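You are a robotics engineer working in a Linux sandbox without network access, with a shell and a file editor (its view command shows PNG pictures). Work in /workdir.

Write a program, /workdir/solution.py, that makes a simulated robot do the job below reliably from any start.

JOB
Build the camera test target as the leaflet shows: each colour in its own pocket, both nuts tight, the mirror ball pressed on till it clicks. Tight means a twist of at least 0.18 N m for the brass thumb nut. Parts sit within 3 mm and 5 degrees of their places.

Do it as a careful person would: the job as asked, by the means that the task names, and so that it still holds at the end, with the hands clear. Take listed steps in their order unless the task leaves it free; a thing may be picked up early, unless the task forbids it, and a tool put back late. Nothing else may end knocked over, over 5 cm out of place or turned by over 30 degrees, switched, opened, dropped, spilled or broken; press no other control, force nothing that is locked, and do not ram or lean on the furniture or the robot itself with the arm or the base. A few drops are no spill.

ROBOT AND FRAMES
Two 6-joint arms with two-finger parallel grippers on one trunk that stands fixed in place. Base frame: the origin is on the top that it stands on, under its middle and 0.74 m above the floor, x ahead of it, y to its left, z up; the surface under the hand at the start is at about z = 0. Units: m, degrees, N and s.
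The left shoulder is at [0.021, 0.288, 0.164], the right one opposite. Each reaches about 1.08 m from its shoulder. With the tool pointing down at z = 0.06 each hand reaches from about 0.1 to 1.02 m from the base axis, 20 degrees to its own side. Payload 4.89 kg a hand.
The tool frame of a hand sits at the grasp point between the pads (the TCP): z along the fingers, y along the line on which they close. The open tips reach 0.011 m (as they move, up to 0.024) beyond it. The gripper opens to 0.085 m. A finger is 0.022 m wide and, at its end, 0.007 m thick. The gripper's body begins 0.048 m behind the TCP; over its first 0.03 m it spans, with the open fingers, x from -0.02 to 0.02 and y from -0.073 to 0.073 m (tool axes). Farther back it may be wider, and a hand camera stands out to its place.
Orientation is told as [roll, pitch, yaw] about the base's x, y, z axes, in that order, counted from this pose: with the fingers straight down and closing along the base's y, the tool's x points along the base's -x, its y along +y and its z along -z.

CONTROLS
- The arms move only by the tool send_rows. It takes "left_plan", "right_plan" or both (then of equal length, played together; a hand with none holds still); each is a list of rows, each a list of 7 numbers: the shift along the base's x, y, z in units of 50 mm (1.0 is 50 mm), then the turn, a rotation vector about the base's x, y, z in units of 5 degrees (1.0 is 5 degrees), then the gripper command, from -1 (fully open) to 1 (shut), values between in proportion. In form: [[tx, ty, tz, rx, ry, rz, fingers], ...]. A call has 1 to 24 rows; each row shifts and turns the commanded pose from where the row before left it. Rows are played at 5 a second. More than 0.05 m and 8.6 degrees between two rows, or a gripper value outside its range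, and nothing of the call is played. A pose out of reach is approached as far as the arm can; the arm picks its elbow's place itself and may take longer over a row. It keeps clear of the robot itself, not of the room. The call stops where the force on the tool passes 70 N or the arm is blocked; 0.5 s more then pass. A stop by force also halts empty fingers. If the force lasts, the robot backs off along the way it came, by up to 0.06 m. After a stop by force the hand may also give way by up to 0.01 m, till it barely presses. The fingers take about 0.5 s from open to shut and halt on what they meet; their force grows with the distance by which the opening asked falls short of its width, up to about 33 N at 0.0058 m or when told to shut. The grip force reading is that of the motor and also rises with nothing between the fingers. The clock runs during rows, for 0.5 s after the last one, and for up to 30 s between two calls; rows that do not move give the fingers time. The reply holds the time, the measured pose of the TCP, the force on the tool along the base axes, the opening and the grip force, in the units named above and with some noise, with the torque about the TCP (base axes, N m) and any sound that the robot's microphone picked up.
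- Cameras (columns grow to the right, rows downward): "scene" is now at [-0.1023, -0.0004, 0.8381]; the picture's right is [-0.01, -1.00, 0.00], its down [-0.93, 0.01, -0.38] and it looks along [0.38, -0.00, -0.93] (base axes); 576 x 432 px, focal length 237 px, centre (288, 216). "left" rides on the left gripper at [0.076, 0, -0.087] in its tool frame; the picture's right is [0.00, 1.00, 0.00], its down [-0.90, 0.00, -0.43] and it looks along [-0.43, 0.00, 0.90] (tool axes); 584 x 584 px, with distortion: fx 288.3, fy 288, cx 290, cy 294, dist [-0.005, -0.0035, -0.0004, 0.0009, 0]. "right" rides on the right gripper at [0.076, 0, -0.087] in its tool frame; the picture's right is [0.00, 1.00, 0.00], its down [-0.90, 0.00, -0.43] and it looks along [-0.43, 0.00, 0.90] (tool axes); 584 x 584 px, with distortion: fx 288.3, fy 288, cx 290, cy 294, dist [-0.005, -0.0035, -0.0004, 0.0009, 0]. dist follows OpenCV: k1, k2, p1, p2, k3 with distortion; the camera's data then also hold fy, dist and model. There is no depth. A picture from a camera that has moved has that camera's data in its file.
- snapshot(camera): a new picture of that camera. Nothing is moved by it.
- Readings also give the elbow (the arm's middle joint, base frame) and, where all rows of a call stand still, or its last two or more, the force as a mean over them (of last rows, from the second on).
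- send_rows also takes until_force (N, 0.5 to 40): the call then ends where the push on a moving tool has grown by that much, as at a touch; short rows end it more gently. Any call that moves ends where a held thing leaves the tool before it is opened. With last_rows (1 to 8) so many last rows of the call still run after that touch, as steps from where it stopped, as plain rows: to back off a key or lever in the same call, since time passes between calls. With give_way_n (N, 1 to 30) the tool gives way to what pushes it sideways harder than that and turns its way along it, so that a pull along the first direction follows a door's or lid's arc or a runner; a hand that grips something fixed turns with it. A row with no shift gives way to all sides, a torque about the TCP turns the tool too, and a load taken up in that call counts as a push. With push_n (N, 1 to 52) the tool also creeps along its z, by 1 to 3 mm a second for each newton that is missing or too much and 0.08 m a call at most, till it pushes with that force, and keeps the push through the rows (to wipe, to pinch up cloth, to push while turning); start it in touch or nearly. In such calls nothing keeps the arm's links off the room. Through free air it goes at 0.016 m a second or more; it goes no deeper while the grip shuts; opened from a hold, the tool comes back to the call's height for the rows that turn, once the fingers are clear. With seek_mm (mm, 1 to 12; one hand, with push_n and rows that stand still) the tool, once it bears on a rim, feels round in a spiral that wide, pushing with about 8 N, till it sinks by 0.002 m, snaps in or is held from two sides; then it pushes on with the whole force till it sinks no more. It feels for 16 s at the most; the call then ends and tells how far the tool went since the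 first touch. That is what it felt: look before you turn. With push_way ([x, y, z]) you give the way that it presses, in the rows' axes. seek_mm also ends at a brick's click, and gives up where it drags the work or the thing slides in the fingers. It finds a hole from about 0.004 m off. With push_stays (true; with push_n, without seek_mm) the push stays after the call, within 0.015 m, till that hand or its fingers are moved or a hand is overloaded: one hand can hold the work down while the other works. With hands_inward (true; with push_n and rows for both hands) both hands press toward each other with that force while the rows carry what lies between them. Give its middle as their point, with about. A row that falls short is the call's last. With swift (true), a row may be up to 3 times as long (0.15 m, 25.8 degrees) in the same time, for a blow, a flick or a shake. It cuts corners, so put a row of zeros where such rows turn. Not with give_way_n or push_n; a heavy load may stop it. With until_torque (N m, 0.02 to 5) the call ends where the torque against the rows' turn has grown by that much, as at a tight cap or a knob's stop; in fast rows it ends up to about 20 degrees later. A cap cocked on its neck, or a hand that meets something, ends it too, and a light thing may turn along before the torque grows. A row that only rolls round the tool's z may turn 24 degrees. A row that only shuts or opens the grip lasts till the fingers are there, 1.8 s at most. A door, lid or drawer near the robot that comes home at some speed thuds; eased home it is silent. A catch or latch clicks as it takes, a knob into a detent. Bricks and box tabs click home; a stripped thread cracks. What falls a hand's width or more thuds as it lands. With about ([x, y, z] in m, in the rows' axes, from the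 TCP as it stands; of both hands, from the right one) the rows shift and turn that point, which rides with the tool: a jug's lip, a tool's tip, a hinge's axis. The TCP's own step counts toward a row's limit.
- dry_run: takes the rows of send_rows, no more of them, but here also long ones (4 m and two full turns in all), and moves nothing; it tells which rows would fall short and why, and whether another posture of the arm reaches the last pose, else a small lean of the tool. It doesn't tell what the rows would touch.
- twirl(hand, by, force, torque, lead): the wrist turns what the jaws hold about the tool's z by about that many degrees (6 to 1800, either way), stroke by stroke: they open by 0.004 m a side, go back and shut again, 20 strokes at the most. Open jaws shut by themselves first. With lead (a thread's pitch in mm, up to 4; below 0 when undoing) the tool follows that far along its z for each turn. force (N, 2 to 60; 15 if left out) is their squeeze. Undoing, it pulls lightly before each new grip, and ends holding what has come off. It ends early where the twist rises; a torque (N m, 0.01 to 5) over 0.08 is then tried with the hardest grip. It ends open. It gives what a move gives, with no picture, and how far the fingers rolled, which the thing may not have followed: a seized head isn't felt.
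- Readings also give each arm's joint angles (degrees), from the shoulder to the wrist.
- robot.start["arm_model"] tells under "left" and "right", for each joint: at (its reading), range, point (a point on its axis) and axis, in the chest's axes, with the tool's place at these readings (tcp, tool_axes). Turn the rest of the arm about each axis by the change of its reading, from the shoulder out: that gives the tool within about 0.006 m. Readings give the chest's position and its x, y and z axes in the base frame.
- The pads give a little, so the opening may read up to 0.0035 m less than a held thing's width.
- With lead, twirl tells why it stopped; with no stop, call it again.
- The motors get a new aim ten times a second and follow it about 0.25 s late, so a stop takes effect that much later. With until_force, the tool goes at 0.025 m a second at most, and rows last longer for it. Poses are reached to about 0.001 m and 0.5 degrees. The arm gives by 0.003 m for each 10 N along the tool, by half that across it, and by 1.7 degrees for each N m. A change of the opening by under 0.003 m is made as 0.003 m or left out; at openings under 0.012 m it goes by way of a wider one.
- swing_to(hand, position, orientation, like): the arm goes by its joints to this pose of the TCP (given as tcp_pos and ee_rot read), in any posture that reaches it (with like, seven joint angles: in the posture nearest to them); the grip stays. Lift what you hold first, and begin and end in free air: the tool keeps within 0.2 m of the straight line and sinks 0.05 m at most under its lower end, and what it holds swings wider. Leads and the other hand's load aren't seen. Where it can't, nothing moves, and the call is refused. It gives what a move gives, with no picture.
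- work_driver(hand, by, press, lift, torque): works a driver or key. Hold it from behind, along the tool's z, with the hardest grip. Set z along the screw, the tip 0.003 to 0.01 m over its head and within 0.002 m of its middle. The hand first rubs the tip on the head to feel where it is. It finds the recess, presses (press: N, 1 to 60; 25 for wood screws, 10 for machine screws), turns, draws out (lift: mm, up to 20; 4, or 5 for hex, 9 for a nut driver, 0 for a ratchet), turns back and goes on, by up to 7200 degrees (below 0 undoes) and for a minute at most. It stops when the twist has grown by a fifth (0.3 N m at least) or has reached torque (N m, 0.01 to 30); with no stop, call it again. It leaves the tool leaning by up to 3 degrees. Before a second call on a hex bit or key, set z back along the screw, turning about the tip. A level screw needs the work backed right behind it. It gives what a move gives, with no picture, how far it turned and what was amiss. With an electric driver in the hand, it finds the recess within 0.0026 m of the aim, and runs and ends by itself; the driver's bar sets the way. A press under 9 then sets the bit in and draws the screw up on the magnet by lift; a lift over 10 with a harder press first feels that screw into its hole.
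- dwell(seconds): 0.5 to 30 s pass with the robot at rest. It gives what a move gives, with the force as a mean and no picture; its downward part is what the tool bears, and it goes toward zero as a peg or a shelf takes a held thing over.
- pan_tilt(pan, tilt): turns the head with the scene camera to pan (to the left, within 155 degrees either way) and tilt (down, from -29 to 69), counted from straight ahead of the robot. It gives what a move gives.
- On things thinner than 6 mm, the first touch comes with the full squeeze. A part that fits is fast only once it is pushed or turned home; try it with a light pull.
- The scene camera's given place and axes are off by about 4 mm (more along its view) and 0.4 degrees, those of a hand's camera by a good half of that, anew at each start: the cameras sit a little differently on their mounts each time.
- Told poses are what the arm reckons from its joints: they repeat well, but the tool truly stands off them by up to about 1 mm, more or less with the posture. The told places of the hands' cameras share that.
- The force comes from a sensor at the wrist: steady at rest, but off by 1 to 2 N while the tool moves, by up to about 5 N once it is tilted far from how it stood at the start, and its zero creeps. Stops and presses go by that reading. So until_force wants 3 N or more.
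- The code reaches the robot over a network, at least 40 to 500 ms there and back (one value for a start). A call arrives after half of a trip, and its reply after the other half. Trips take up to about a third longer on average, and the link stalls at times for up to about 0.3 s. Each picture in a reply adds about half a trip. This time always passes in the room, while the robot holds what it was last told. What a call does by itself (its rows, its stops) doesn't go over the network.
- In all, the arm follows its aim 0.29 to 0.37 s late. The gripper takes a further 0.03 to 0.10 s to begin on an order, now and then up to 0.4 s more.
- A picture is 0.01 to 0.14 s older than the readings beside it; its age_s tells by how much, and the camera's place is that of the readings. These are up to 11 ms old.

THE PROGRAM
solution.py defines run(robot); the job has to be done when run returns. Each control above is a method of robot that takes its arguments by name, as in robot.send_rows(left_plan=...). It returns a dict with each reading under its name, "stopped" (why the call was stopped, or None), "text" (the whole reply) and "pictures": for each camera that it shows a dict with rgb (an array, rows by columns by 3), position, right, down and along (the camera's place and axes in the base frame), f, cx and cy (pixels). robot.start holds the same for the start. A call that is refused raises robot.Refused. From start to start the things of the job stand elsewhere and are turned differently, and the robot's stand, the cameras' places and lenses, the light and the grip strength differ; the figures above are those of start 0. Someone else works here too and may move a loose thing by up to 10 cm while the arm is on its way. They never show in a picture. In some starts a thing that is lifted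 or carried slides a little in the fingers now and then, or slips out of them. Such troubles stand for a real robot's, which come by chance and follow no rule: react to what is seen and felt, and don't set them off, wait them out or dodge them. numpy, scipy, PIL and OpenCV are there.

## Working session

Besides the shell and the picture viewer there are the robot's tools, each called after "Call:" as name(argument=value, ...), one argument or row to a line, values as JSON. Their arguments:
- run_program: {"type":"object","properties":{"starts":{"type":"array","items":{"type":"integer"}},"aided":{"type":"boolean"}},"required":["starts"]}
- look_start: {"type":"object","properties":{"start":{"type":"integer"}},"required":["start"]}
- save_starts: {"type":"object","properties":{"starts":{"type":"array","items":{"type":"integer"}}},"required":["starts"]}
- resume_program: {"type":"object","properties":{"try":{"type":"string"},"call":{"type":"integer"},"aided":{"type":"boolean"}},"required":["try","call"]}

Start 0 reads:
time_s: 0.0
left_tcp_pos: [0.544, 0.1371, 0.3317]
left_ee_rot: [0.0, 0.0, 0.0]
left_contact_force: [0.0, 0.0, 0.0]
left_torque: [0.0, 0.0, 0.0]
left_finger_gap: 0.0851
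left_gripper_force: 0.1
left_joint angles: [16.5, 7.1, 0.0, 84.6, 91.8, 90.0, 16.5]
left_elbow: [0.108, 0.398, 0.586]
right_tcp_pos: [0.4993, -0.2548, 0.2809]
right_ee_rot: [0.0, 0.1, 0.0]
right_contact_force: [0.0, 0.0, 0.0]
right_torque: [0.0, 0.0, 0.0]
right_finger_gap: 0.0851
right_gripper_force: 0.1
right_joint angles: [4.0, -4.9, 0.0, 104.4, 99.4, 90.0, 4.0]
right_elbow: [0.0231, -0.416, 0.5869]
chest position: [-0.0001, -0.0002, 0.164]
chest axes: [[1.0, 0.0, 0.0], [0.0, 1.0, 0.0], [0.0, 0.0, 1.0]]
head pan, tilt: [-0.4, 67.7]
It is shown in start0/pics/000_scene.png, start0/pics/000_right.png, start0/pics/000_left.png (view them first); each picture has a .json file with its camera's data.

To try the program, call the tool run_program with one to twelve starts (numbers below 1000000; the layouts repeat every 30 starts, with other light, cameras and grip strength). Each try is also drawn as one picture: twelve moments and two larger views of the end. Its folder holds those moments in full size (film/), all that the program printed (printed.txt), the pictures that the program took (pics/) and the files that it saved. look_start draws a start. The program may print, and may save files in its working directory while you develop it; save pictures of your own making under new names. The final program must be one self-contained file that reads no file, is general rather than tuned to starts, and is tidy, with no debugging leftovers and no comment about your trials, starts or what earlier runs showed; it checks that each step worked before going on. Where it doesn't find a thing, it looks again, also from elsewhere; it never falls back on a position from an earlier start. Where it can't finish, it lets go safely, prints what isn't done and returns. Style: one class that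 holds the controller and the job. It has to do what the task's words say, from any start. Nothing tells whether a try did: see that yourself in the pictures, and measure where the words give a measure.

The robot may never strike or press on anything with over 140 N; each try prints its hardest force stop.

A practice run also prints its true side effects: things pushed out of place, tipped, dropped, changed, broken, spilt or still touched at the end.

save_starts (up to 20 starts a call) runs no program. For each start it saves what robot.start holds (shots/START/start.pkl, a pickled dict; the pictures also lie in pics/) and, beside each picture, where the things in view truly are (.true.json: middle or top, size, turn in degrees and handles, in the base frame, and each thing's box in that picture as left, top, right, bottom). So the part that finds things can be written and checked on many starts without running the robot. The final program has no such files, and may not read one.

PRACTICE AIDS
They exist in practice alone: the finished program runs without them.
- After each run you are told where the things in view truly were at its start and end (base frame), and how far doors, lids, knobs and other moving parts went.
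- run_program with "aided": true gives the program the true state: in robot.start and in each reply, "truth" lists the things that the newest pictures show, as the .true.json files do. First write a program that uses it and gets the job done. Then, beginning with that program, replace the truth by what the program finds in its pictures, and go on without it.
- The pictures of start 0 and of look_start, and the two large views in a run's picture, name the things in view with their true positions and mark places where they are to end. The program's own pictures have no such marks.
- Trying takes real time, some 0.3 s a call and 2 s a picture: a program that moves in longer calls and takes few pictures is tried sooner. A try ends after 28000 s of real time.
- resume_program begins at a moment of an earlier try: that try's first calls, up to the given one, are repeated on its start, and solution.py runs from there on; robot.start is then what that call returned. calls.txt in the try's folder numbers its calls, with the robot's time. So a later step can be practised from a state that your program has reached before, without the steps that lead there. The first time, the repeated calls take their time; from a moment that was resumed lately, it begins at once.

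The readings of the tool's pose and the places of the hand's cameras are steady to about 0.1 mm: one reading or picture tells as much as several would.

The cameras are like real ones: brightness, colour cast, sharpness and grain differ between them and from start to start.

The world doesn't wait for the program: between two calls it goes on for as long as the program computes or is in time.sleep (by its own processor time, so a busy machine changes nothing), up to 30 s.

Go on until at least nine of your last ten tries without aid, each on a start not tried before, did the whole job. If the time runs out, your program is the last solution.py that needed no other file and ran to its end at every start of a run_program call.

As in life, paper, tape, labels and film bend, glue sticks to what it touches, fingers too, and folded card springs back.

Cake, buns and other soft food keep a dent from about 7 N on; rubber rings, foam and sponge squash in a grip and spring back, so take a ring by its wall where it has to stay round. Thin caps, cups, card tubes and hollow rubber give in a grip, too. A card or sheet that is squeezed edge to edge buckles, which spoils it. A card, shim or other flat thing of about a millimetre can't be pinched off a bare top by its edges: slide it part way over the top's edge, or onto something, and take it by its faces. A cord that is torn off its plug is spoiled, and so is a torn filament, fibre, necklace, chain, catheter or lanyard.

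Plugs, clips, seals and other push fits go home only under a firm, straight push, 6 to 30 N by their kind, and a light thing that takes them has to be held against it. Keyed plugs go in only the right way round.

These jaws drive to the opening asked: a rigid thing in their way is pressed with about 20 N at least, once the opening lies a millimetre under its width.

```bash
cd /workdir; ls -laR . | head -60; cat start0/pics/*.json; nproc; free -g; python3 -c "import cv2, numpy, scipy; print(cv2.__version__, numpy.__version__, scipy.__version__)"; pip list 2>/dev/null
```

```text
.:
total 16
drwxr-xr-x  4 agent agent 4096 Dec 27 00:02 .
drwxr-xr-x 22 root  root  4096 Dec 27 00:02 ..
drwxr-xr-x  2 agent agent 4096 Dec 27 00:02 pics
drwxr-xr-x  3 agent agent 4096 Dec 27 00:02 start0

./pics:
total 8
drwxr-xr-x 2 agent agent 4096 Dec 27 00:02 .
drwxr-xr-x 4 agent agent 4096 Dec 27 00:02 ..

./start0:
total 12
drwxr-xr-x 3 agent agent 4096 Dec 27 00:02 .
drwxr-xr-x 4 agent agent 4096 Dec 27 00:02 ..
drwxr-xr-x 2 agent agent 4096 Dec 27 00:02 pics

./start0/pics:
total 1196
drwxr-xr-x 2 agent agent   4096 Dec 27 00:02 .
drwxr-xr-x 3 agent agent   4096 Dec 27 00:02 ..
-rw-r--r-- 1 agent agent    274 Jan  1  1970 000_left.json
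-rw-r--r-- 1 agent agent 418633 Jan  1  1970 000_left.png
-rw-r--r-- 1 agent agent    276 Jan  1  1970 000_right.json
-rw-r--r-- 1 agent agent 420639 Jan  1  1970 000_right.png
-rw-r--r-- 1 agent agent    198 Jan  1  1970 000_scene.json
-rw-r--r-- 1 agent agent 356939 Jan  1  1970 000_scene.png
{"position": [0.468, 0.1369, 0.4189], "right": [-0.0016, 1.0, -0.0011], "down": [0.9026, 0.002, 0.4305], "along": [0.4305, -0.0004, -0.9026], "f": 288.3, "cx": 290.0, "cy": 294.0, "fy": 288.0, "dist": [-0.005, -0.0035, -0.0004, 0.0009, 0], "model": "radial", "age_s": 0.042}{"position": [0.4245, -0.2552, 0.3673], "right": [-0.0014, 1.0, -0.0003], "down": [0.9033, 0.0014, 0.4289], "along": [0.4289, 0.0003, -0.9033], "f": 288.3, "cx": 290.0, "cy": 294.0, "fy": 288.0, "dist": [-0.005, -0.0035, -0.0004, 0.0009, 0], "model": "radial", "age_s": 0.033}{"position": [-0.1023, -0.0004, 0.8381], "right": [-0.0066, -1.0, 0.0], "down": [-0.9251, 0.0061, -0.3797], "along": [0.3797, -0.0025, -0.9251], "f": 237.4, "cx": 288.0, "cy": 216.0, "age_s": 0.032}2
               total        used        free      shared  buff/cache   available
Mem:               3           0           3           0           0           3
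Swap:              0           0           0
4.12.0 2.3.5 1.16.1
```

View /workdir/start0/pics/000_scene.png

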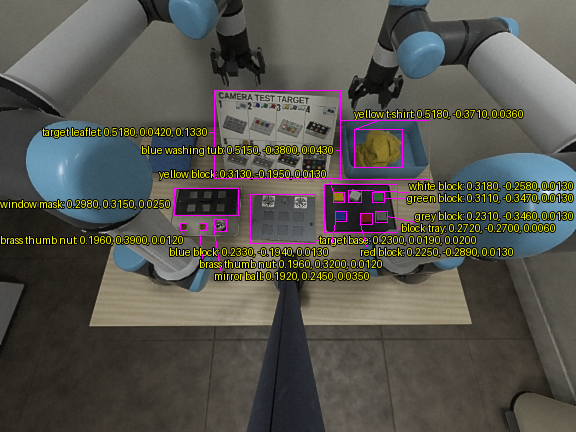

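View /workdir/start0/pics/000_right.png

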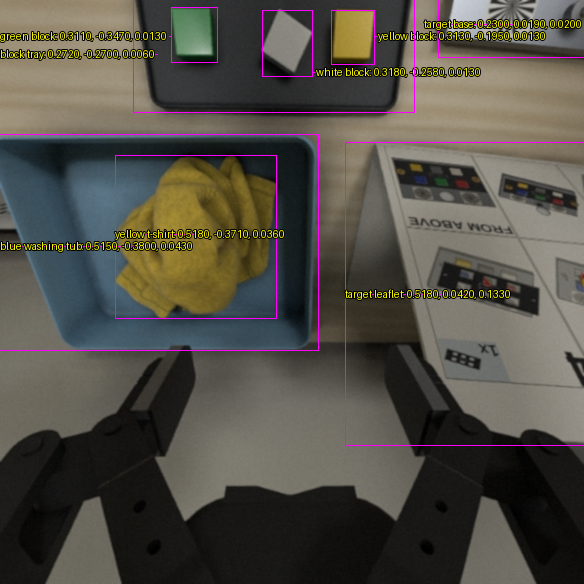

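View /workdir/start0/pics/000_left.png

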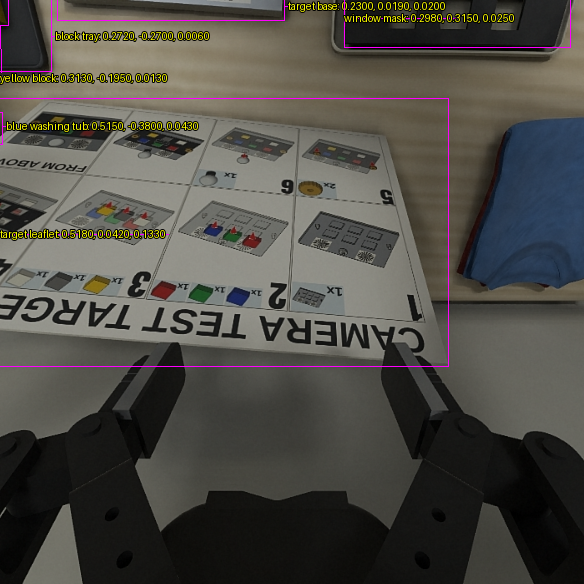

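Call:
save_starts(
  starts=[0,1,2,3,4,5,6,7,8,9,10,11,12,13,14],
)

```text
shots/0: start.pkl, pics/000_scene.true.json, pics/000_right.true.json, pics/000_left.true.json
shots/1: start.pkl, pics/000_scene.true.json, pics/000_right.true.json, pics/000_left.true.json
shots/2: start.pkl, pics/000_scene.true.json, pics/000_right.true.json, pics/000_left.true.json
shots/3: start.pkl, pics/000_scene.true.json, pics/000_right.true.json, pics/000_left.true.json
shots/4: start.pkl, pics/000_scene.true.json, pics/000_right.true.json, pics/000_left.true.json
shots/5: start.pkl, pics/000_scene.true.json, pics/000_right.true.json, pics/000_left.true.json
shots/6: start.pkl, pics/000_scene.true.json, pics/000_right.true.json, pics/000_left.true.json
shots/7: start.pkl, pics/000_scene.true.json, pics/000_right.true.json, pics/000_left.true.json
shots/8: start.pkl, pics/000_scene.true.json, pics/000_right.true.json, pics/000_left.true.json
shots/9: start.pkl, pics/000_scene.true.json, pics/000_right.true.json, pics/000_left.true.json
shots/10: start.pkl, pics/000_scene.true.json, pics/000_right.true.json, pics/000_left.true.json
shots/11: start.pkl, pics/000_scene.true.json, pics/000_right.true.json, pics/000_left.true.json
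shots/12: start.pkl, pics/000_scene.true.json, pics/000_right.true.json, pics/000_left.true.json
shots/13: start.pkl, pics/000_scene.true.json, pics/000_right.true.json, pics/000_left.true.json
shots/14: start.pkl, pics/000_scene.true.json, pics/000_right.true.json, pics/000_left.true.json
```

Call:
look_start(
  start=1,
)

```text
time_s: 0.0
left_tcp_pos: [0.5516, 0.1058, 0.2635]
left_ee_rot: [0.0, -0.1, 0.1]
left_contact_force: [0.0, 0.0, 0.0]
left_torque: [0.0, 0.0, 0.0]
left_finger_gap: 0.0851
left_gripper_force: 0.1
left_joint angles: [19.3, 11.3, 0.0, 89.9, 101.2, 90.0, 19.4]
left_elbow: [0.136, 0.386, 0.5811]
right_tcp_pos: [0.5309, -0.3785, 0.3157]
right_ee_rot: [-0.2, -0.2, 0.2]
right_contact_force: [0.0, 0.0, 0.0]
right_torque: [0.0, 0.0, 0.0]
right_finger_gap: 0.0851
right_gripper_force: 0.0
right_joint angles: [-11.4, -5.2, 0.0, 99.6, 94.7, 90.1, -11.6]
right_elbow: [0.0241, -0.406, 0.587]
chest position: [-0.0, 0.0002, 0.1639]
chest axes: [[1.0, 0.0004, 0.0], [-0.0004, 1.0, 0.0], [0.0, 0.0, 1.0]]
pictures: runs/002_start1/pics/000_scene.png, runs/002_start1/pics/000_right.png, runs/002_start1/pics/000_left.png
```

```bash
cd /workdir; ls -R shots/0 runs; cat shots/0/pics/000_scene.true.json; echo; python3 -c "
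import pickle
d=pickle.load(open('shots/0/start.pkl','rb'))
for k,v in d.items():
    if k=='pictures':
        for c,p in v.items(): print(c,{a:(b if a!='rgb' else b.shape) for a,b in p.items()})
    else: print(k,repr(v))
"
```

```text
runs:
002_start1

runs/002_start1:
pics

runs/002_start1/pics:
000_left.json
000_left.png
000_right.json
000_right.png
000_scene.json
000_scene.png

shots/0:
pics
start.pkl

shots/0/pics:
000_left.json
000_left.png
000_left.true.json
000_right.json
000_right.png
000_right.true.json
000_scene.json
000_scene.png
000_scene.true.json
{"time_s": 0.0, "things": [{"name": "target base", "centre": [0.23, 0.019, 0.02], "size": [0.236, 0.18, 0.041], "yaw": -93.0, "tilt": 0, "foot_top_z": [0.0, 0.041], "box": [250, 194, 315, 243]}, {"name": "red block", "centre": [0.225, -0.289, 0.013], "size": [0.036, 0.036, 0.018], "yaw": 92.0, "tilt": 0, "foot_top_z": [0.004, 0.022], "box": [360, 213, 372, 224]}, {"name": "green block", "centre": [0.311, -0.347, 0.013], "size": [0.036, 0.036, 0.018], "yaw": -91.0, "tilt": 0, "foot_top_z": [0.004, 0.022], "box": [372, 192, 384, 202]}, {"name": "blue block", "centre": [0.233, -0.194, 0.013], "size": [0.036, 0.036, 0.018], "yaw": -91.0, "tilt": 0, "foot_top_z": [0.004, 0.022], "box": [335, 211, 346, 221]}, {"name": "white block", "centre": [0.318, -0.258, 0.013], "size": [0.036, 0.036, 0.018], "yaw": 151.0, "tilt": 0, "foot_top_z": [0.004, 0.022], "box": [348, 190, 361, 202]}, {"name": "grey block", "centre": [0.231, -0.346, 0.013], "size": [0.036, 0.036, 0.018], "yaw": -91.0, "tilt": 0, "foot_top_z": [0.004, 0.022], "box": [375, 211, 387, 222]}, {"name": "yellow block", "centre": [0.313, -0.195, 0.013], "size": [0.036, 0.036, 0.018], "yaw": -91.0, "tilt": 0, "foot_top_z": [0.004, 0.022], "box": [333, 192, 344, 202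]}, {"name": "window mask", "centre": [0.298, 0.315, 0.025], "size": [0.232, 0.112, 0.02], "yaw": -90.0, "tilt": 0, "foot_top_z": [0.015, 0.035], "box": [174, 188, 238, 215]}, {"name": "brass thumb nut", "centre": [0.196, 0.39, 0.012], "size": [0.026, 0.026, 0.016], "yaw": -90.0, "tilt": 0, "foot_top_z": [0.004, 0.02], "box": [180, 223, 187, 230]}, {"name": "brass thumb nut", "centre": [0.196, 0.32, 0.012], "size": [0.026, 0.026, 0.016], "yaw": -90.0, "tilt": 0, "foot_top_z": [0.004, 0.02], "box": [199, 223, 206, 230]}, {"name": "mirror ball", "centre": [0.192, 0.245, 0.035], "size": [0.04, 0.04, 0.062], "yaw": -90.0, "tilt": 0, "foot_top_z": [0.004, 0.066], "box": [214, 219, 226, 231]}, {"name": "target leaflet", "centre": [0.518, 0.042, 0.133], "size": [0.42, 0.193, 0.265], "yaw": -95.0, "tilt": 0, "foot_top_z": [0.0, 0.265], "box": [214, 90, 340, 178]}, {"name": "yellow t-shirt", "centre": [0.518, -0.371, 0.036], "corners": [[0.417, -0.32, 0.008], [0.565, -0.488, 0.012], [0.617, -0.406, 0.006], [0.447, -0.271, 0.008]], "top_z": 0.115, "own_corners": [[0.439, -0.375, 0.005], [0.511, -0.367, 0.005], [0.567, -0.469, 0.005], [0.463, -0.294, 0.005]], "lies_open": 0.2, "neck": [0.602, -0.394, 0.009], "box": [354, 129, 402, 167]}, {"name": "blue washing tub", "centre": [0.515, -0.38, 0.043], "size": [0.3, 0.23, 0.085], "yaw": -90.0, "tilt": 0, "foot_top_z": [0.0, 0.085], "box": [340, 120, 429, 179]}, {"name": "block tray", "centre": [0.272, -0.27, 0.006], "size": [0.26, 0.2, 0.012], "yaw": -91.0, "tilt": 0, "foot_top_z": [0.0, 0.012], "box": [324, 184, 397, 232]}]}
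stopped None
text 'time_s: 0.0\nleft_tcp_pos: [0.544, 0.1371, 0.3317]\nleft_ee_rot: [0.0, 0.0, 0.0]\nleft_contact_force: [0.0, 0.0, 0.0]\nleft_torque: [0.0, 0.0, 0.0]\nleft_finger_gap: 0.0851\nleft_gripper_force: 0.1\nleft_joint angles: [16.5, 7.1, 0.0, 84.6, 91.8, 90.0, 16.5]\nleft_elbow: [0.108, 0.398, 0.586]\nright_tcp_pos: [0.4993, -0.2548, 0.2809]\nright_ee_rot: [0.0, 0.1, 0.0]\nright_contact_force: [0.0, 0.0, 0.0]\nright_torque: [0.0, 0.0, 0.0]\nright_finger_gap: 0.0851\nright_gripper_force: 0.1\nright_joint angles: [4.0, -4.9, 0.0, 104.4, 99.4, 90.0, 4.0]\nright_elbow: [0.0231, -0.416, 0.5869]\nchest position: [-0.0001, -0.0002, 0.164]\nchest axes: [[1.0, 0.0, 0.0], [0.0, 1.0, 0.0], [0.0, 0.0, 1.0]]\nhead pan, tilt: [-0.4, 67.7]'
time_s 0.0
left_tcp_pos [0.544, 0.1371, 0.3317]
left_ee_rot [0.0, 0.0, 0.0]
left_contact_force [0.0, 0.0, 0.0]
left_torque [0.0, 0.0, 0.0]
left_finger_gap 0.0851
left_gripper_force 0.1
left_joint angles [16.5, 7.1, 0.0, 84.6, 91.8, 90.0, 16.5]
left_elbow [0.108, 0.398, 0.586]
right_tcp_pos [0.4993, -0.2548, 0.2809]
right_ee_rot [0.0, 0.1, 0.0]
right_contact_force [0.0, 0.0, 0.0]
right_torque [0.0, 0.0, 0.0]
right_finger_gap 0.0851
right_gripper_force 0.1
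right_joint angles [4.0, -4.9, 0.0, 104.4, 99.4, 90.0, 4.0]
right_elbow [0.0231, -0.416, 0.5869]
chest position [-0.0001, -0.0002, 0.164]
chest axes [[1.0, 0.0, 0.0], [0.0, 1.0, 0.0], [0.0, 0.0, 1.0]]
head pan, tilt [-0.4, 67.7]
scene {'position': array([-1.023e-01, -4.000e-04,  8.381e-01]), 'right': array([-0.0066, -1.    ,  0.    ]), 'down': array([-0.9251,  0.0061, -0.3797]), 'along': array([ 0.3797, -0.0025, -0.9251]), 'f': 237.4, 'cx': 288.0, 'cy': 216.0, 'age_s': 0.032, 'rgb': (432, 576, 3)}
right {'position': array([ 0.4245, -0.2552,  0.3673]), 'right': array([-1.4e-03,  1.0e+00, -3.0e-04]), 'down': array([0.9033, 0.0014, 0.4289]), 'along': array([ 4.289e-01,  3.000e-04, -9.033e-01]), 'f': 288.3, 'cx': 290.0, 'cy': 294.0, 'fy': 288.0, 'dist': array([-0.005 , -0.0035, -0.0004,  0.0009,  0.    ]), 'model': 'radial', 'age_s': 0.033, 'rgb': (584, 584, 3)}
left {'position': array([0.468 , 0.1369, 0.4189]), 'right': array([-0.0016,  1.    , -0.0011]), 'down': array([0.9026, 0.002 , 0.4305]), 'along': array([ 4.305e-01, -4.000e-04, -9.026e-01]), 'f': 288.3, 'cx': 290.0, 'cy': 294.0, 'fy': 288.0, 'dist': array([-0.005 , -0.0035, -0.0004,  0.0009,  0.    ]), 'model': 'radial', 'age_s': 0.042, 'rgb': (584, 584, 3)}
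arm_model {'left': {'at': [16.47, 7.1, 0.0, 84.64, 91.77, 89.99, 16.52], 'range': [[-170.0, 170.0], [-95.0, 112.0], [0.0, 0.0], [2.0, 164.0], [-66.0, 273.0], [-170.0, 170.0], [-175.0, 175.0]], 'point': [[0.06, 0.42, 0.0], [0.0209, 0.2877, 0.0], [0.0209, 0.2877, 0.0], [0.1084, 0.3984, 0.4218], [0.4841, 0.2873, 0.4099], [0.4481, 0.1655, 0.4099], [0.5441, 0.1372, 0.3099]], 'axis': [[0.0, 0.0, -1.0], [0.2835, 0.959, 0.0], [0.0, 0.0, 0.0], [0.2835, 0.959, 0.0], [-0.2835, -0.959, 0.0], [0.959, -0.2835, 0.0004], [-0.0004, 0.0003, 1.0]], 'slides': [False, False, False, False, False, False, False], 'tcp': [0.5441, 0.1371, 0.1679], 'tool_axes': [[-1.0, -0.0008, -0.0004], [-0.0008, 1.0, -0.0003], [0.0004, -0.0003, -1.0]]}, 'right': {'at': [4.0, -4.94, 0.0, 104.39, 99.39, 89.97, 3.95], 'range': [[-170.0, 170.0], [-95.0, 112.0], [0.0, 0.0], [2.0, 164.0], [-66.0, 273.0], [-170.0, 170.0], [-175.0, 175.0]], 'point': [[0.06, -0.42, 0.0], [0.0504, -0.2823, 0.0], [0.0504, -0.2823, 0.0], [0.023, -0.4156, 0.4235], [0.4088, -0.3886, 0.3591], [0.3999, -0.2619, 0.3591], [0.4995, -0.2549, 0.259]], 'axis': [[0.0, 0.0, 1.0], [-0.0697, 0.9976, 0.0], [0.0, 0.0, 0.0], [-0.0697, 0.9976, 0.0], [0.0697, -0.9976, 0.0], [-0.9976, -0.0697, 0.0012], [-0.0012, 0.0004, -1.0]], 'slides': [False, False, False, False, False, False, False], 'tcp': [0.4994, -0.2549, 0.1169], 'tool_axes': [[-1.0, -0.0008, 0.0012], [-0.0008, 1.0, 0.0004], [-0.0012, 0.0004, -1.0]]}}
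```

Call:
save_starts(
  starts=[15,16,17,18,19,20,21,22,23,24,25,26,27,28,29],
)

```text
shots/15: start.pkl, pics/000_scene.true.json, pics/000_right.true.json, pics/000_left.true.json
shots/16: start.pkl, pics/000_scene.true.json, pics/000_right.true.json, pics/000_left.true.json
shots/17: start.pkl, pics/000_scene.true.json, pics/000_right.true.json, pics/000_left.true.json
shots/18: start.pkl, pics/000_scene.true.json, pics/000_right.true.json, pics/000_left.true.json
shots/19: start.pkl, pics/000_scene.true.json, pics/000_right.true.json, pics/000_left.true.json
shots/20: start.pkl, pics/000_scene.true.json, pics/000_right.true.json, pics/000_left.true.json
shots/21: start.pkl, pics/000_scene.true.json, pics/000_right.true.json, pics/000_left.true.json
shots/22: start.pkl, pics/000_scene.true.json, pics/000_right.true.json, pics/000_left.true.json
shots/23: start.pkl, pics/000_scene.true.json, pics/000_right.true.json, pics/000_left.true.json
shots/24: start.pkl, pics/000_scene.true.json, pics/000_right.true.json, pics/000_left.true.json
shots/25: start.pkl, pics/000_scene.true.json, pics/000_right.true.json, pics/000_left.true.json
shots/26: start.pkl, pics/000_scene.true.json, pics/000_right.true.json, pics/000_left.true.json
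shots/27: start.pkl, pics/000_scene.true.json, pics/000_right.true.json, pics/000_left.true.json
shots/28: start.pkl, pics/000_scene.true.json, pics/000_right.true.json, pics/000_left.true.json
shots/29: start.pkl, pics/000_scene.true.json, pics/000_right.true.json, pics/000_left.true.json
```

View /workdir/runs/002_start1/pics/000_scene.png

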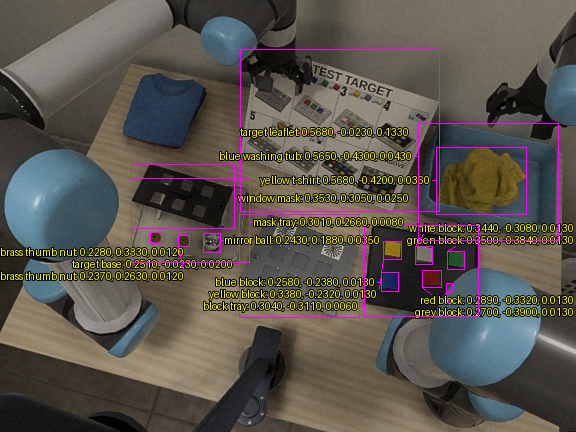

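```bash
cd /workdir; mkdir -p tmp; cat > tmp/sheet.py <<'E'
import pickle,json,numpy as np,cv2
ims=[]
for s in range(30):
    d=pickle.load(open(f'shots/{s}/start.pkl','rb'))
    p=d['pictures']['scene']
    im=cv2.cvtColor(p['rgb'],cv2.COLOR_RGB2BGR).copy()
    cv2.putText(im,str(s),(5,25),0,0.9,(0,255,255),2)
    ims.append(im)
    print(s,im.shape,np.round(p['position'],3),np.round(p['along'],2),p['f'],p.get('dist'),d.get('head pan, tilt'),d['left_tcp_pos'],d['right_tcp_pos'],d['pictures']['left']['f'],d['pictures']['left']['rgb'].shape, d['chest position'])
for k in range(0,30,6):
    cv2.imwrite(f'tmp/sheet{k//6}.png',np.vstack([np.hstack(ims[k:k+3]),np.hstack(ims[k+3:k+6])]))
for s in range(30):
    t=json.load(open(f'shots/{s}/pics/000_scene.true.json'))['things']
    print('--',s)
    print('; '.join(f"{x['name']} {x['centre'][:2]} {x.get('yaw')}" for x in t))
E
python3 tmp/sheet.py
```

```text
0 (432, 576, 3) [-0.102 -0.     0.838] [ 0.38 -0.   -0.93] 237.4 None [-0.4, 67.7] [0.544, 0.1371, 0.3317] [0.4993, -0.2548, 0.2809] 288.3 (584, 584, 3) [-0.0001, -0.0002, 0.164]
1 (432, 576, 3) [-0.066 -0.065  1.057] [ 0.37  0.09 -0.92] 452.0 None None [0.5516, 0.1058, 0.2635] [0.5309, -0.3785, 0.3157] 288.3 (584, 584, 3) [-0.0, 0.0002, 0.1639]
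2 (432, 576, 3) [-0.103 -0.003  0.838] [ 0.37 -0.02 -0.93] 298.3 None [-3.2, 68.2] [0.4742, -0.0131, 0.2743] [0.5666, -0.4754, 0.2934] 288.3 (584, 584, 3) [-0.0, 0.0001, 0.1639]
3 (432, 576, 3) [-0.553  1.094  1.146] [ 0.49 -0.65 -0.57] 593.5 None None [0.5517, 0.0994, 0.316] [0.508, -0.4415, 0.3151] 288.3 (584, 584, 3) [0.0, -0.0, 0.1641]
4 (432, 576, 3) [0.048 0.067 1.113] [ 0.36 -0.16 -0.92] 518.3 None None [0.5574, 0.0672, 0.2626] [0.5574, -0.4831, 0.3403] 288.3 (584, 584, 3) [-0.0002, -0.0001, 0.1641]
5 (432, 576, 3) [-0.049 -0.145  1.045] [ 0.32  0.23 -0.92] 443.2 None None [0.5358, 0.1673, 0.2977] [0.489, -0.274, 0.3198] 288.3 (584, 584, 3) [0.0001, 0.0, 0.1639]
6 (432, 576, 3) [ 0.042 -0.75   0.665] [ 0.4   0.66 -0.63] 510.7 None None [0.5455, 0.1272, 0.2862] [0.5157, -0.3751, 0.3279] 288.3 (584, 584, 3) [0.0001, 0.0001, 0.1642]
7 (432, 576, 3) [-0.1    0.007  0.84 ] [ 0.41  0.05 -0.91] 259.6 None [6.9, 65.9] [0.5411, 0.1496, 0.3134] [0.631, -0.3478, 0.3214] 288.3 (584, 584, 3) [-0.0, -0.0001, 0.1641]
8 (432, 576, 3) [0.072 0.039 1.056] [ 0.27 -0.06 -0.96] 465.7 None None [0.5511, 0.1038, 0.3403] [0.5436, -0.3338, 0.3303] 288.3 (584, 584, 3) [-0.0001, 0.0, 0.1641]
9 (432, 576, 3) [ 0.016 -0.026  1.09 ] [ 0.31  0.05 -0.95] 506.0 None None [0.5706, 0.2803, 0.2865] [0.6659, -0.3314, 0.2836] 288.3 (584, 584, 3) [-0.0002, 0.0, 0.1639]
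10 (432, 576, 3) [-0.038 -0.055  1.115] [ 0.35  0.05 -0.94] 476.3 None None [0.5476, 0.1222, 0.2982] [0.6491, -0.4454, 0.2896] 288.3 (584, 584, 3) [0.0, -0.0001, 0.164]
11 (432, 576, 3) [-0.036  0.751  0.686] [ 0.28 -0.69 -0.67] 579.9 None None [0.4396, 0.1791, 0.2699] [0.5403, -0.2504, 0.3198] 288.3 (584, 584, 3) [-0.0, 0.0, 0.164]
12 (432, 576, 3) [-0.043 -0.013  1.034] [ 0.36  0.08 -0.93] 469.1 None None [0.514, 0.2245, 0.2993] [0.5462, -0.239, 0.3172] 288.3 (584, 584, 3) [-0.0001, -0.0001, 0.1639]
13 (432, 576, 3) [-0.064 -0.066  1.023] [ 0.4   0.14 -0.9 ] 527.2 None None [0.4809, 0.2891, 0.2881] [0.5526, -0.0988, 0.3218] 288.3 (584, 584, 3) [-0.0, -0.0002, 0.1641]
14 (432, 576, 3) [-0.083  0.806  0.473] [ 0.43 -0.82 -0.38] 559.2 None None [0.6017, 0.1689, 0.294] [0.5736, -0.4257, 0.3452] 288.3 (584, 584, 3) [0.0001, 0.0001, 0.164]
15 (432, 576, 3) [ 0.097 -0.002  1.057] [ 0.27  0.1  -0.96] 421.7 None None [0.5938, 0.3463, 0.341] [0.529, -0.1869, 0.271] 288.3 (584, 584, 3) [0.0, -0.0, 0.1638]
16 (432, 576, 3) [-0.094  0.006  0.846] [ 0.48  0.05 -0.87] 266.4 None [5.7, 60.9] [0.5109, 0.2323, 0.325] [0.6178, -0.3077, 0.2793] 288.3 (584, 584, 3) [0.0002, -0.0, 0.1642]
17 (432, 576, 3) [0.074 0.734 0.659] [ 0.22 -0.74 -0.64] 542.2 None None [0.5523, 0.0981, 0.2573] [0.5378, -0.3245, 0.248] 288.3 (584, 584, 3) [-0.0001, 0.0001, 0.1639]
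18 (432, 576, 3) [0.034 0.027 1.082] [ 0.26  0.01 -0.96] 515.8 None None [0.5376, 0.1598, 0.2764] [0.5484, -0.2455, 0.2991] 288.3 (584, 584, 3) [0.0001, 0.0, 0.164]
19 (432, 576, 3) [-0.097  0.002  0.842] [ 0.44  0.01 -0.9 ] 280.1 None [1.5, 63.8] [0.5101, 0.2341, 0.2776] [0.6423, -0.3185, 0.2837] 288.3 (584, 584, 3) [-0.0001, -0.0, 0.1639]
20 (432, 576, 3) [-0.044  0.004  1.091] [ 0.34  0.1  -0.94] 473.8 None None [0.6082, 0.284, 0.2427] [0.6227, -0.2857, 0.2928] 288.3 (584, 584, 3) [-0.0002, 0.0002, 0.164]
21 (432, 576, 3) [ 0.02 -0.03  1.11] [ 0.28  0.02 -0.96] 505.9 None None [0.5701, 0.1675, 0.3112] [0.552, -0.4262, 0.286] 288.3 (584, 584, 3) [-0.0002, 0.0001, 0.1641]
22 (432, 576, 3) [0.028 0.858 0.518] [ 0.29 -0.84 -0.45] 569.7 None None [0.6184, 0.1668, 0.3013] [0.6867, -0.341, 0.2583] 288.3 (584, 584, 3) [-0.0, 0.0001, 0.164]
23 (432, 576, 3) [-0.023  0.945  0.335] [ 0.3  -0.92 -0.25] 593.5 None None [0.5067, 0.2409, 0.2728] [0.5806, -0.1975, 0.2925] 288.3 (584, 584, 3) [-0.0, -0.0001, 0.164]
24 (432, 576, 3) [0.054 0.871 0.573] [ 0.18 -0.84 -0.51] 525.0 None None [0.5389, 0.1551, 0.2766] [0.6286, -0.2825, 0.2942] 288.3 (584, 584, 3) [-0.0, 0.0001, 0.164]
25 (432, 576, 3) [ 0.023 -0.06   1.06 ] [ 0.29  0.23 -0.93] 461.7 None None [0.5581, 0.3797, 0.2732] [0.5456, -0.1292, 0.3327] 288.3 (584, 584, 3) [0.0, 0.0001, 0.1641]
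26 (432, 576, 3) [0.037 0.763 0.757] [ 0.19 -0.64 -0.74] 593.5 None None [0.5292, 0.1852, 0.275] [0.5665, -0.3355, 0.2752] 288.3 (584, 584, 3) [-0.0001, -0.0001, 0.1642]
27 (432, 576, 3) [-0.008  0.037  1.101] [ 0.32 -0.01 -0.95] 443.8 None None [0.641, 0.0927, 0.2677] [0.624, -0.3865, 0.3249] 288.3 (584, 584, 3) [-0.0003, -0.0002, 0.164]
28 (432, 576, 3) [-0.336 -0.876  0.874] [ 0.53  0.61 -0.59] 593.5 None None [0.541, 0.1505, 0.3273] [0.5501, -0.328, 0.3293] 288.3 (584, 584, 3) [-0.0001, 0.0, 0.1641]
29 (432, 576, 3) [1.000e-03 4.500e-02 1.064e+00] [ 0.35 -0.13 -0.93] 463.9 None None [0.5521, 0.0989, 0.2812] [0.6053, -0.357, 0.2923] 288.3 (584, 584, 3) [-0.0001, 0.0001, 0.164]
-- 0
target base [0.23, 0.019] -93.0; red block [0.225, -0.289] 92.0; green block [0.311, -0.347] -91.0; blue block [0.233, -0.194] -91.0; white block [0.318, -0.258] 151.0; grey block [0.231, -0.346] -91.0; yellow block [0.313, -0.195] -91.0; window mask [0.298, 0.315] -90.0; brass thumb nut [0.196, 0.39] -90.0; brass thumb nut [0.196, 0.32] -90.0; mirror ball [0.192, 0.245] -90.0; target leaflet [0.518, 0.042] -95.0; yellow t-shirt [0.518, -0.371] None; blue washing tub [0.515, -0.38] -90.0; block tray [0.272, -0.27] -91.0
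-- 1
target base [0.251, -0.023] -98.0; red block [0.289, -0.332] 104.0; green block [0.35, -0.384] -86.0; blue block [0.258, -0.238] -86.0; white block [0.344, -0.308] -86.0; grey block [0.27, -0.39] -86.0; yellow block [0.338, -0.232] -86.0; window mask [0.353, 0.305] -94.0; brass thumb nut [0.228, 0.333] -83.0; brass thumb nut [0.237, 0.263] -83.0; mirror ball [0.243, 0.188] -83.0; target leaflet [0.568, -0.023] -98.0; yellow t-shirt [0.568, -0.42] None; blue washing tub [0.565, -0.43] -90.0; block tray [0.304, -0.311] -86.0; mask tray [0.301, 0.266] -83.0
-- 2
target base [0.226, -0.058] 167.0; green block [0.299, -0.416] -84.0; blue block [0.204, -0.272] -84.0; white block [0.291, -0.34] -84.0; yellow block [0.284, -0.265] -84.0; window mask [0.28, 0.21] -99.0; brass thumb nut [0.19, 0.3] -99.0; brass thumb nut [0.18, 0.231] -99.0; mirror ball [0.164, 0.157] -99.0; target leaflet [0.521, -0.055] -80.0; yellow t-shirt [0.518, -0.47] None; blue washing tub [0.515, -0.48] -90.0; mask tray [0.242, 0.216] -99.0; block tray [0.252, -0.344] -84.0
-- 3
target base [0.284, -0.03] -165.0; red block [0.268, -0.318] -85.0; green block [0.354, -0.386] -85.0; blue block [0.26, -0.242] -85.0; white block [0.324, -0.323] -177.0; grey block [0.275, -0.394] -85.0; yellow block [0.34, -0.235] -85.0; window mask [0.341, 0.265] -89.0; brass thumb nut [0.237, 0.338] -89.0; mirror ball [0.236, 0.193] -89.0; target leaflet [0.591, 0.037] -89.0; yellow t-shirt [0.568, -0.42] None; blue washing tub [0.565, -0.43] -90.0; block tray [0.307, -0.314] -85.0; mask tray [0.303, 0.264] -89.0; folded blue t-shirt [0.585, 0.436] -89.0
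-- 4
target base [0.319, -0.068] -171.0; red block [0.251, -0.366] -85.0; green block [0.306, -0.419] -90.0; blue block [0.226, -0.267] -90.0; white block [0.306, -0.343] -90.0; grey block [0.226, -0.419] -90.0; yellow block [0.306, -0.267] -90.0; window mask [0.349, 0.214] -91.0; brass thumb nut [0.248, 0.29] -91.0; brass thumb nut [0.247, 0.22] -91.0; mirror ball [0.242, 0.145] -91.0; target leaflet [0.581, -0.019] -93.0; yellow t-shirt [0.568, -0.47] None; blue washing tub [0.565, -0.48] -90.0; mask tray [0.311, 0.214] -91.0; folded blue t-shirt [0.585, 0.386] -89.0
-- 5
target base [0.272, 0.027] -10.0; red block [0.202, -0.234] -96.0; green block [0.273, -0.318] -96.0; blue block [0.21, -0.158] -96.0; white block [0.281, -0.242] -96.0; grey block [0.193, -0.309] -96.0; yellow block [0.29, -0.167] -96.0; window mask [0.301, 0.285] 86.0; brass thumb nut [0.196, 0.39] -90.0; brass thumb nut [0.196, 0.32] -90.0; mirror ball [0.192, 0.245] -90.0; target leaflet [0.547, 0.016] -92.0; yellow t-shirt [0.518, -0.371] None; blue washing tub [0.515, -0.38] -90.0; block tray [0.241, -0.238] -96.0; folded blue t-shirt [0.535, 0.485] -89.0
-- 6
target base [0.305, -0.014] -95.0; red block [0.26, -0.314] -91.0; green block [0.338, -0.392] -91.0; blue block [0.261, -0.238] -91.0; white block [0.349, -0.324] -96.0; grey block [0.258, -0.39] -91.0; yellow block [0.341, -0.24] -91.0; window mask [0.348, 0.265] -90.0; brass thumb nut [0.246, 0.34] -90.0; brass thumb nut [0.246, 0.27] -90.0; mirror ball [0.242, 0.195] -90.0; target leaflet [0.581, 0.033] -91.0; yellow t-shirt [0.568, -0.42] None; blue washing tub [0.565, -0.43] -90.0; mask tray [0.31, 0.265] -90.0; block tray [0.3, -0.315] -91.0
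-- 7
target base [0.232, 0.027] -93.0; red block [0.21, -0.271] -179.0; green block [0.282, -0.329] -84.0; blue block [0.187, -0.186] -84.0; white block [0.266, -0.247] 95.0; grey block [0.203, -0.337] -84.0; yellow block [0.267, -0.178] -84.0; window mask [0.298, 0.315] -90.0; brass thumb nut [0.196, 0.39] -90.0; brass thumb nut [0.196, 0.32] -90.0; mirror ball [0.192, 0.245] -90.0; target leaflet [0.546, 0.067] -84.0; yellow t-shirt [0.518, -0.371] None; blue washing tub [0.515, -0.38] -90.0; folded blue t-shirt [0.535, 0.485] -89.0; mask tray [0.26, 0.315] -90.0
-- 8
target base [0.252, -0.025] 172.0; red block [0.26, -0.3] -96.0; green block [0.333, -0.383] -96.0; blue block [0.268, -0.224] -96.0; white block [0.34, -0.308] -96.0; grey block [0.253, -0.375] -96.0; yellow block [0.347, -0.232] -96.0; window mask [0.348, 0.265] -90.0; brass thumb nut [0.246, 0.34] -90.0; brass thumb nut [0.246, 0.27] -90.0; mirror ball [0.242, 0.195] -90.0; target leaflet [0.59, -0.042] -87.0; yellow t-shirt [0.568, -0.42] None; blue washing tub [0.565, -0.43] -90.0; block tray [0.3, -0.304] -96.0; mask tray [0.31, 0.265] -90.0
-- 9
target base [0.248, 0.027] 94.0; red block [0.266, -0.274] -23.0; green block [0.35, -0.331] -90.0; blue block [0.27, -0.179] -90.0; white block [0.363, -0.229] -175.0; grey block [0.27, -0.331] -90.0; yellow block [0.35, -0.179] -90.0; window mask [0.348, 0.315] -90.0; brass thumb nut [0.246, 0.39] -90.0; brass thumb nut [0.246, 0.32] -90.0; mirror ball [0.242, 0.245] -90.0; yellow t-shirt [0.568, -0.37] None; blue washing tub [0.565, -0.38] -90.0; folded blue t-shirt [0.585, 0.486] -89.0; target leaflet [0.592, 0.019] -93.0; folded red t-shirt [0.595, 0.49] -91.0
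-- 10
target base [0.264, -0.022] -96.0; red block [0.266, -0.287] 110.0; green block [0.359, -0.381] -92.0; blue block [0.285, -0.226] -92.0; white block [0.362, -0.305] -92.0; grey block [0.279, -0.378] -92.0; yellow block [0.365, -0.229] -92.0; window mask [0.316, 0.262] -99.0; brass thumb nut [0.227, 0.352] -99.0; brass thumb nut [0.216, 0.283] -99.0; mirror ball [0.2, 0.21] -99.0; target leaflet [0.607, 0.025] -91.0; yellow t-shirt [0.568, -0.42] None; blue washing tub [0.565, -0.43] -90.0; folded blue t-shirt [0.585, 0.436] -89.0; mask tray [0.278, 0.268] -99.0
-- 11
target base [0.256, 0.031] -91.0; red block [0.21, -0.263] -89.0; green block [0.29, -0.338] -89.0; blue block [0.209, -0.187] -89.0; white block [0.266, -0.263] -78.0; grey block [0.21, -0.339] -89.0; yellow block [0.289, -0.186] -89.0; window mask [0.298, 0.315] -90.0; brass thumb nut [0.196, 0.39] -90.0; brass thumb nut [0.196, 0.32] -90.0; mirror ball [0.192, 0.245] -90.0; target leaflet [0.481, 0.024] -90.0; yellow t-shirt [0.518, -0.371] None; blue washing tub [0.515, -0.38] -90.0; mask tray [0.26, 0.315] -90.0; folded blue t-shirt [0.535, 0.485] -89.0
-- 12
target base [0.261, 0.029] -22.0; red block [0.239, -0.234] 4.0; green block [0.309, -0.327] -92.0; blue block [0.234, -0.172] -92.0; white block [0.3, -0.232] -72.0; grey block [0.229, -0.324] -92.0; yellow block [0.313, -0.175] -92.0; window mask [0.293, 0.314] -89.0; brass thumb nut [0.19, 0.387] -89.0; brass thumb nut [0.191, 0.317] -89.0; mirror ball [0.188, 0.242] -89.0; target leaflet [0.543, 0.021] -85.0; yellow t-shirt [0.518, -0.371] None; blue washing tub [0.515, -0.38] -90.0; folded blue t-shirt [0.535, 0.485] -89.0; folded red t-shirt [0.545, 0.489] -91.0
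-- 13
target base [0.297, 0.086] 152.0; red block [0.269, -0.196] -50.0; green block [0.36, -0.282] -86.0; blue block [0.269, -0.136] -86.0; white block [0.354, -0.206] -86.0; grey block [0.28, -0.288] -86.0; yellow block [0.349, -0.13] -86.0; window mask [0.348, 0.365] -90.0; brass thumb nut [0.246, 0.44] -90.0; brass thumb nut [0.246, 0.37] -90.0; mirror ball [0.242, 0.295] -90.0; target leaflet [0.587, 0.057] -94.0; mask tray [0.31, 0.365] -90.0; yellow t-shirt [0.568, -0.321] None; folded blue t-shirt [0.585, 0.535] -89.0; blue washing tub [0.565, -0.33] -90.0
-- 14
target base [0.288, 0.001] 6.0; green block [0.353, -0.37] -77.0; white block [0.336, -0.296] -77.0; yellow block [0.319, -0.222] -77.0; window mask [0.351, 0.247] 86.0; brass thumb nut [0.233, 0.334] -87.0; brass thumb nut [0.237, 0.264] -87.0; mirror ball [0.237, 0.189] -87.0; target leaflet [0.558, 0.022] -90.0; yellow t-shirt [0.568, -0.421] None; blue washing tub [0.565, -0.43] -90.0; folded blue t-shirt [0.585, 0.435] -89.0; folded red t-shirt [0.595, 0.439] -91.0; mask tray [0.301, 0.262] -87.0
-- 15
target base [0.267, 0.079] -97.0; red block [0.281, -0.209] -87.0; green block [0.365, -0.281] -87.0; blue block [0.277, -0.134] -87.0; white block [0.361, -0.205] -87.0; grey block [0.285, -0.285] -87.0; yellow block [0.357, -0.13] -87.0; window mask [0.363, 0.396] -104.0; brass thumb nut [0.246, 0.44] -90.0; brass thumb nut [0.246, 0.37] -90.0; mirror ball [0.242, 0.295] -90.0; yellow t-shirt [0.568, -0.321] None; blue washing tub [0.565, -0.33] -90.0; target leaflet [0.617, 0.051] -90.0; block tray [0.321, -0.207] -87.0; folded blue t-shirt [0.585, 0.535] -89.0
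-- 16
target base [0.242, 0.041] -89.0; red block [0.223, -0.26] -90.0; green block [0.303, -0.336] -90.0; blue block [0.223, -0.184] -90.0; white block [0.303, -0.26] -90.0; grey block [0.223, -0.336] -90.0; yellow block [0.303, -0.184] -90.0; window mask [0.314, 0.366] -103.0; brass thumb nut [0.196, 0.39] -90.0; brass thumb nut [0.196, 0.32] -90.0; mirror ball [0.192, 0.245] -90.0; yellow t-shirt [0.518, -0.37] None; blue washing tub [0.515, -0.38] -90.0; target leaflet [0.534, 0.07] -88.0; folded blue t-shirt [0.535, 0.486] -89.0; folded red t-shirt [0.545, 0.49] -91.0
-- 17
target base [0.289, -0.026] 3.0; red block [0.278, -0.309] -94.0; green block [0.352, -0.39] -94.0; blue block [0.283, -0.233] -94.0; white block [0.352, -0.299] 79.0; grey block [0.273, -0.385] -94.0; yellow block [0.362, -0.239] -94.0; window mask [0.351, 0.267] -93.0; brass thumb nut [0.253, 0.346] -93.0; brass thumb nut [0.249, 0.276] -93.0; mirror ball [0.242, 0.202] -93.0; target leaflet [0.601, -0.007] -90.0; yellow t-shirt [0.568, -0.421] None; blue washing tub [0.565, -0.43] -90.0; block tray [0.318, -0.312] -94.0; mask tray [0.313, 0.268] -93.0
-- 18
target base [0.262, 0.023] 94.0; red block [0.256, -0.281] 3.0; green block [0.355, -0.332] -82.0; blue block [0.255, -0.192] -82.0; white block [0.345, -0.257] -82.0; grey block [0.276, -0.343] -82.0; yellow block [0.335, -0.182] -82.0; window mask [0.31, 0.316] -93.0; brass thumb nut [0.212, 0.396] -93.0; brass thumb nut [0.208, 0.326] -93.0; mirror ball [0.2, 0.251] -93.0; target leaflet [0.553, 0.021] -91.0; yellow t-shirt [0.568, -0.371] None; blue washing tub [0.565, -0.38] -90.0; block tray [0.305, -0.262] -82.0; folded blue t-shirt [0.585, 0.485] -89.0
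-- 19
target base [0.246, 0.026] -86.0; red block [0.222, -0.262] -89.0; green block [0.303, -0.336] -89.0; blue block [0.221, -0.186] -89.0; white block [0.293, -0.282] -23.0; grey block [0.223, -0.338] -89.0; yellow block [0.301, -0.184] -89.0; window mask [0.298, 0.315] -90.0; brass thumb nut [0.196, 0.39] -90.0; brass thumb nut [0.196, 0.32] -90.0; mirror ball [0.192, 0.245] -90.0; yellow t-shirt [0.518, -0.37] None; target leaflet [0.543, 0.012] -85.0; blue washing tub [0.515, -0.38] -90.0; folded blue t-shirt [0.535, 0.486] -89.0; folded red t-shirt [0.545, 0.49] -91.0
-- 20
target base [0.236, 0.038] -87.0; red block [0.203, -0.263] -77.0; green block [0.298, -0.319] -77.0; blue block [0.186, -0.189] -77.0; white block [0.258, -0.241] 84.0; grey block [0.22, -0.337] -77.0; yellow block [0.265, -0.171] -77.0; window mask [0.29, 0.316] -89.0; brass thumb nut [0.188, 0.32] -89.0; mirror ball [0.185, 0.245] -89.0; target leaflet [0.512, 0.068] -95.0; yellow t-shirt [0.518, -0.371] None; folded blue t-shirt [0.535, 0.485] -89.0; blue washing tub [0.515, -0.38] -90.0; folded red t-shirt [0.545, 0.489] -91.0; mask tray [0.252, 0.316] -89.0
-- 21
target base [0.251, -0.014] -84.0; red block [0.26, -0.284] -69.0; green block [0.311, -0.376] -96.0; blue block [0.248, -0.217] -96.0; white block [0.319, -0.301] -96.0; grey block [0.232, -0.368] -96.0; yellow block [0.327, -0.225] -96.0; window mask [0.314, 0.268] -89.0; brass thumb nut [0.21, 0.341] -89.0; brass thumb nut [0.212, 0.271] -89.0; mirror ball [0.209, 0.196] -89.0; yellow t-shirt [0.568, -0.421] None; blue washing tub [0.565, -0.43] -90.0; target leaflet [0.565, 0.023] -89.0; folded blue t-shirt [0.585, 0.435] -89.0; folded red t-shirt [0.595, 0.439] -91.0
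-- 22
target base [0.276, -0.015] 8.0; red block [0.273, -0.299] -84.0; green block [0.36, -0.367] -84.0; blue block [0.266, -0.223] -84.0; white block [0.353, -0.291] -84.0; grey block [0.281, -0.374] -84.0; yellow block [0.346, -0.215] -84.0; window mask [0.317, 0.261] -101.0; brass thumb nut [0.231, 0.354] -101.0; brass thumb nut [0.218, 0.285] -101.0; mirror ball [0.2, 0.212] -101.0; yellow t-shirt [0.568, -0.421] None; blue washing tub [0.565, -0.43] -90.0; target leaflet [0.584, -0.027] -96.0; folded blue t-shirt [0.585, 0.435] -89.0; folded red t-shirt [0.595, 0.439] -91.0
-- 23
target base [0.314, 0.075] 9.0; green block [0.36, -0.286] -85.0; blue block [0.268, -0.141] -85.0; white block [0.353, -0.21] -85.0; yellow block [0.347, -0.134] -85.0; window mask [0.334, 0.316] 89.0; brass thumb nut [0.22, 0.439] -90.0; brass thumb nut [0.22, 0.369] -90.0; mirror ball [0.217, 0.294] -90.0; target leaflet [0.6, 0.07] -91.0; yellow t-shirt [0.568, -0.321] None; blue washing tub [0.565, -0.33] -90.0; mask tray [0.284, 0.364] -90.0; folded blue t-shirt [0.585, 0.535] -89.0; block tray [0.314, -0.213] -85.0; folded red t-shirt [0.595, 0.539] -91.0
-- 24
target base [0.286, 0.032] 108.0; red block [0.218, -0.275] -125.0; green block [0.311, -0.344] -93.0; blue block [0.24, -0.188] -93.0; white block [0.318, -0.247] 18.0; grey block [0.231, -0.34] -93.0; yellow block [0.32, -0.193] -93.0; window mask [0.298, 0.315] -90.0; brass thumb nut [0.196, 0.39] -90.0; brass thumb nut [0.196, 0.32] -90.0; mirror ball [0.192, 0.245] -90.0; target leaflet [0.553, 0.047] -92.0; yellow t-shirt [0.518, -0.371] None; blue washing tub [0.515, -0.38] -90.0; folded blue t-shirt [0.535, 0.485] -89.0; mask tray [0.26, 0.315] -90.0
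-- 25
target base [0.317, 0.078] -167.0; red block [0.262, -0.21] -170.0; green block [0.355, -0.277] -86.0; blue block [0.266, -0.13] -86.0; white block [0.35, -0.201] -86.0; grey block [0.275, -0.282] -86.0; yellow block [0.345, -0.125] -86.0; window mask [0.334, 0.363] -90.0; brass thumb nut [0.232, 0.438] -90.0; brass thumb nut [0.232, 0.368] -90.0; mirror ball [0.228, 0.293] -90.0; folded blue t-shirt [0.585, 0.535] -89.0; folded red t-shirt [0.595, 0.539] -91.0; target leaflet [0.581, 0.068] -94.0; yellow t-shirt [0.568, -0.321] None; blue washing tub [0.565, -0.33] -90.0
-- 26
target base [0.2, 0.039] -89.0; red block [0.213, -0.265] -179.0; green block [0.312, -0.343] -89.0; blue block [0.231, -0.192] -89.0; white block [0.311, -0.267] -89.0; grey block [0.232, -0.344] -89.0; yellow block [0.311, -0.191] -89.0; window mask [0.298, 0.315] -90.0; brass thumb nut [0.196, 0.39] -90.0; brass thumb nut [0.196, 0.32] -90.0; mirror ball [0.192, 0.245] -90.0; yellow t-shirt [0.518, -0.37] None; target leaflet [0.526, 0.014] -98.0; blue washing tub [0.515, -0.38] -90.0; folded blue t-shirt [0.535, 0.486] -89.0; mask tray [0.26, 0.315] -90.0
-- 27
target base [0.274, -0.019] -103.0; red block [0.262, -0.334] 91.0; green block [0.335, -0.394] -87.0; blue block [0.248, -0.246] -87.0; white block [0.331, -0.318] -87.0; grey block [0.255, -0.398] -87.0; yellow block [0.327, -0.242] -87.0; window mask [0.333, 0.29] 88.0; brass thumb nut [0.21, 0.274] -91.0; mirror ball [0.204, 0.199] -91.0; target leaflet [0.553, 0.03] -97.0; yellow t-shirt [0.568, -0.42] None; blue washing tub [0.565, -0.43] -90.0; folded blue t-shirt [0.585, 0.436] -89.0; folded red t-shirt [0.595, 0.44] -91.0
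-- 28
target base [0.291, 0.01] 177.0; red block [0.275, -0.296] -95.0; green block [0.349, -0.379] -95.0; blue block [0.282, -0.221] -95.0; white block [0.368, -0.307] 32.0; grey block [0.269, -0.372] -95.0; yellow block [0.361, -0.228] -95.0; window mask [0.348, 0.265] -90.0; brass thumb nut [0.246, 0.34] -90.0; brass thumb nut [0.246, 0.27] -90.0; mirror ball [0.242, 0.195] -90.0; target leaflet [0.576, 0.001] -94.0; yellow t-shirt [0.568, -0.42] None; blue washing tub [0.565, -0.43] -90.0; block tray [0.315, -0.3] -95.0; mask tray [0.31, 0.265] -90.0
-- 29
target base [0.251, -0.022] -153.0; red block [0.262, -0.299] -12.0; green block [0.354, -0.38] -91.0; blue block [0.278, -0.226] -91.0; white block [0.356, -0.304] -91.0; grey block [0.274, -0.378] -91.0; yellow block [0.358, -0.228] -91.0; window mask [0.338, 0.263] -94.0; brass thumb nut [0.241, 0.345] -94.0; brass thumb nut [0.237, 0.275] -94.0; mirror ball [0.228, 0.201] -94.0; target leaflet [0.579, 0.006] -92.0; yellow t-shirt [0.568, -0.421] None; blue washing tub [0.565, -0.43] -90.0; mask tray [0.3, 0.266] -94.0; block tray [0.316, -0.303] -91.0
```

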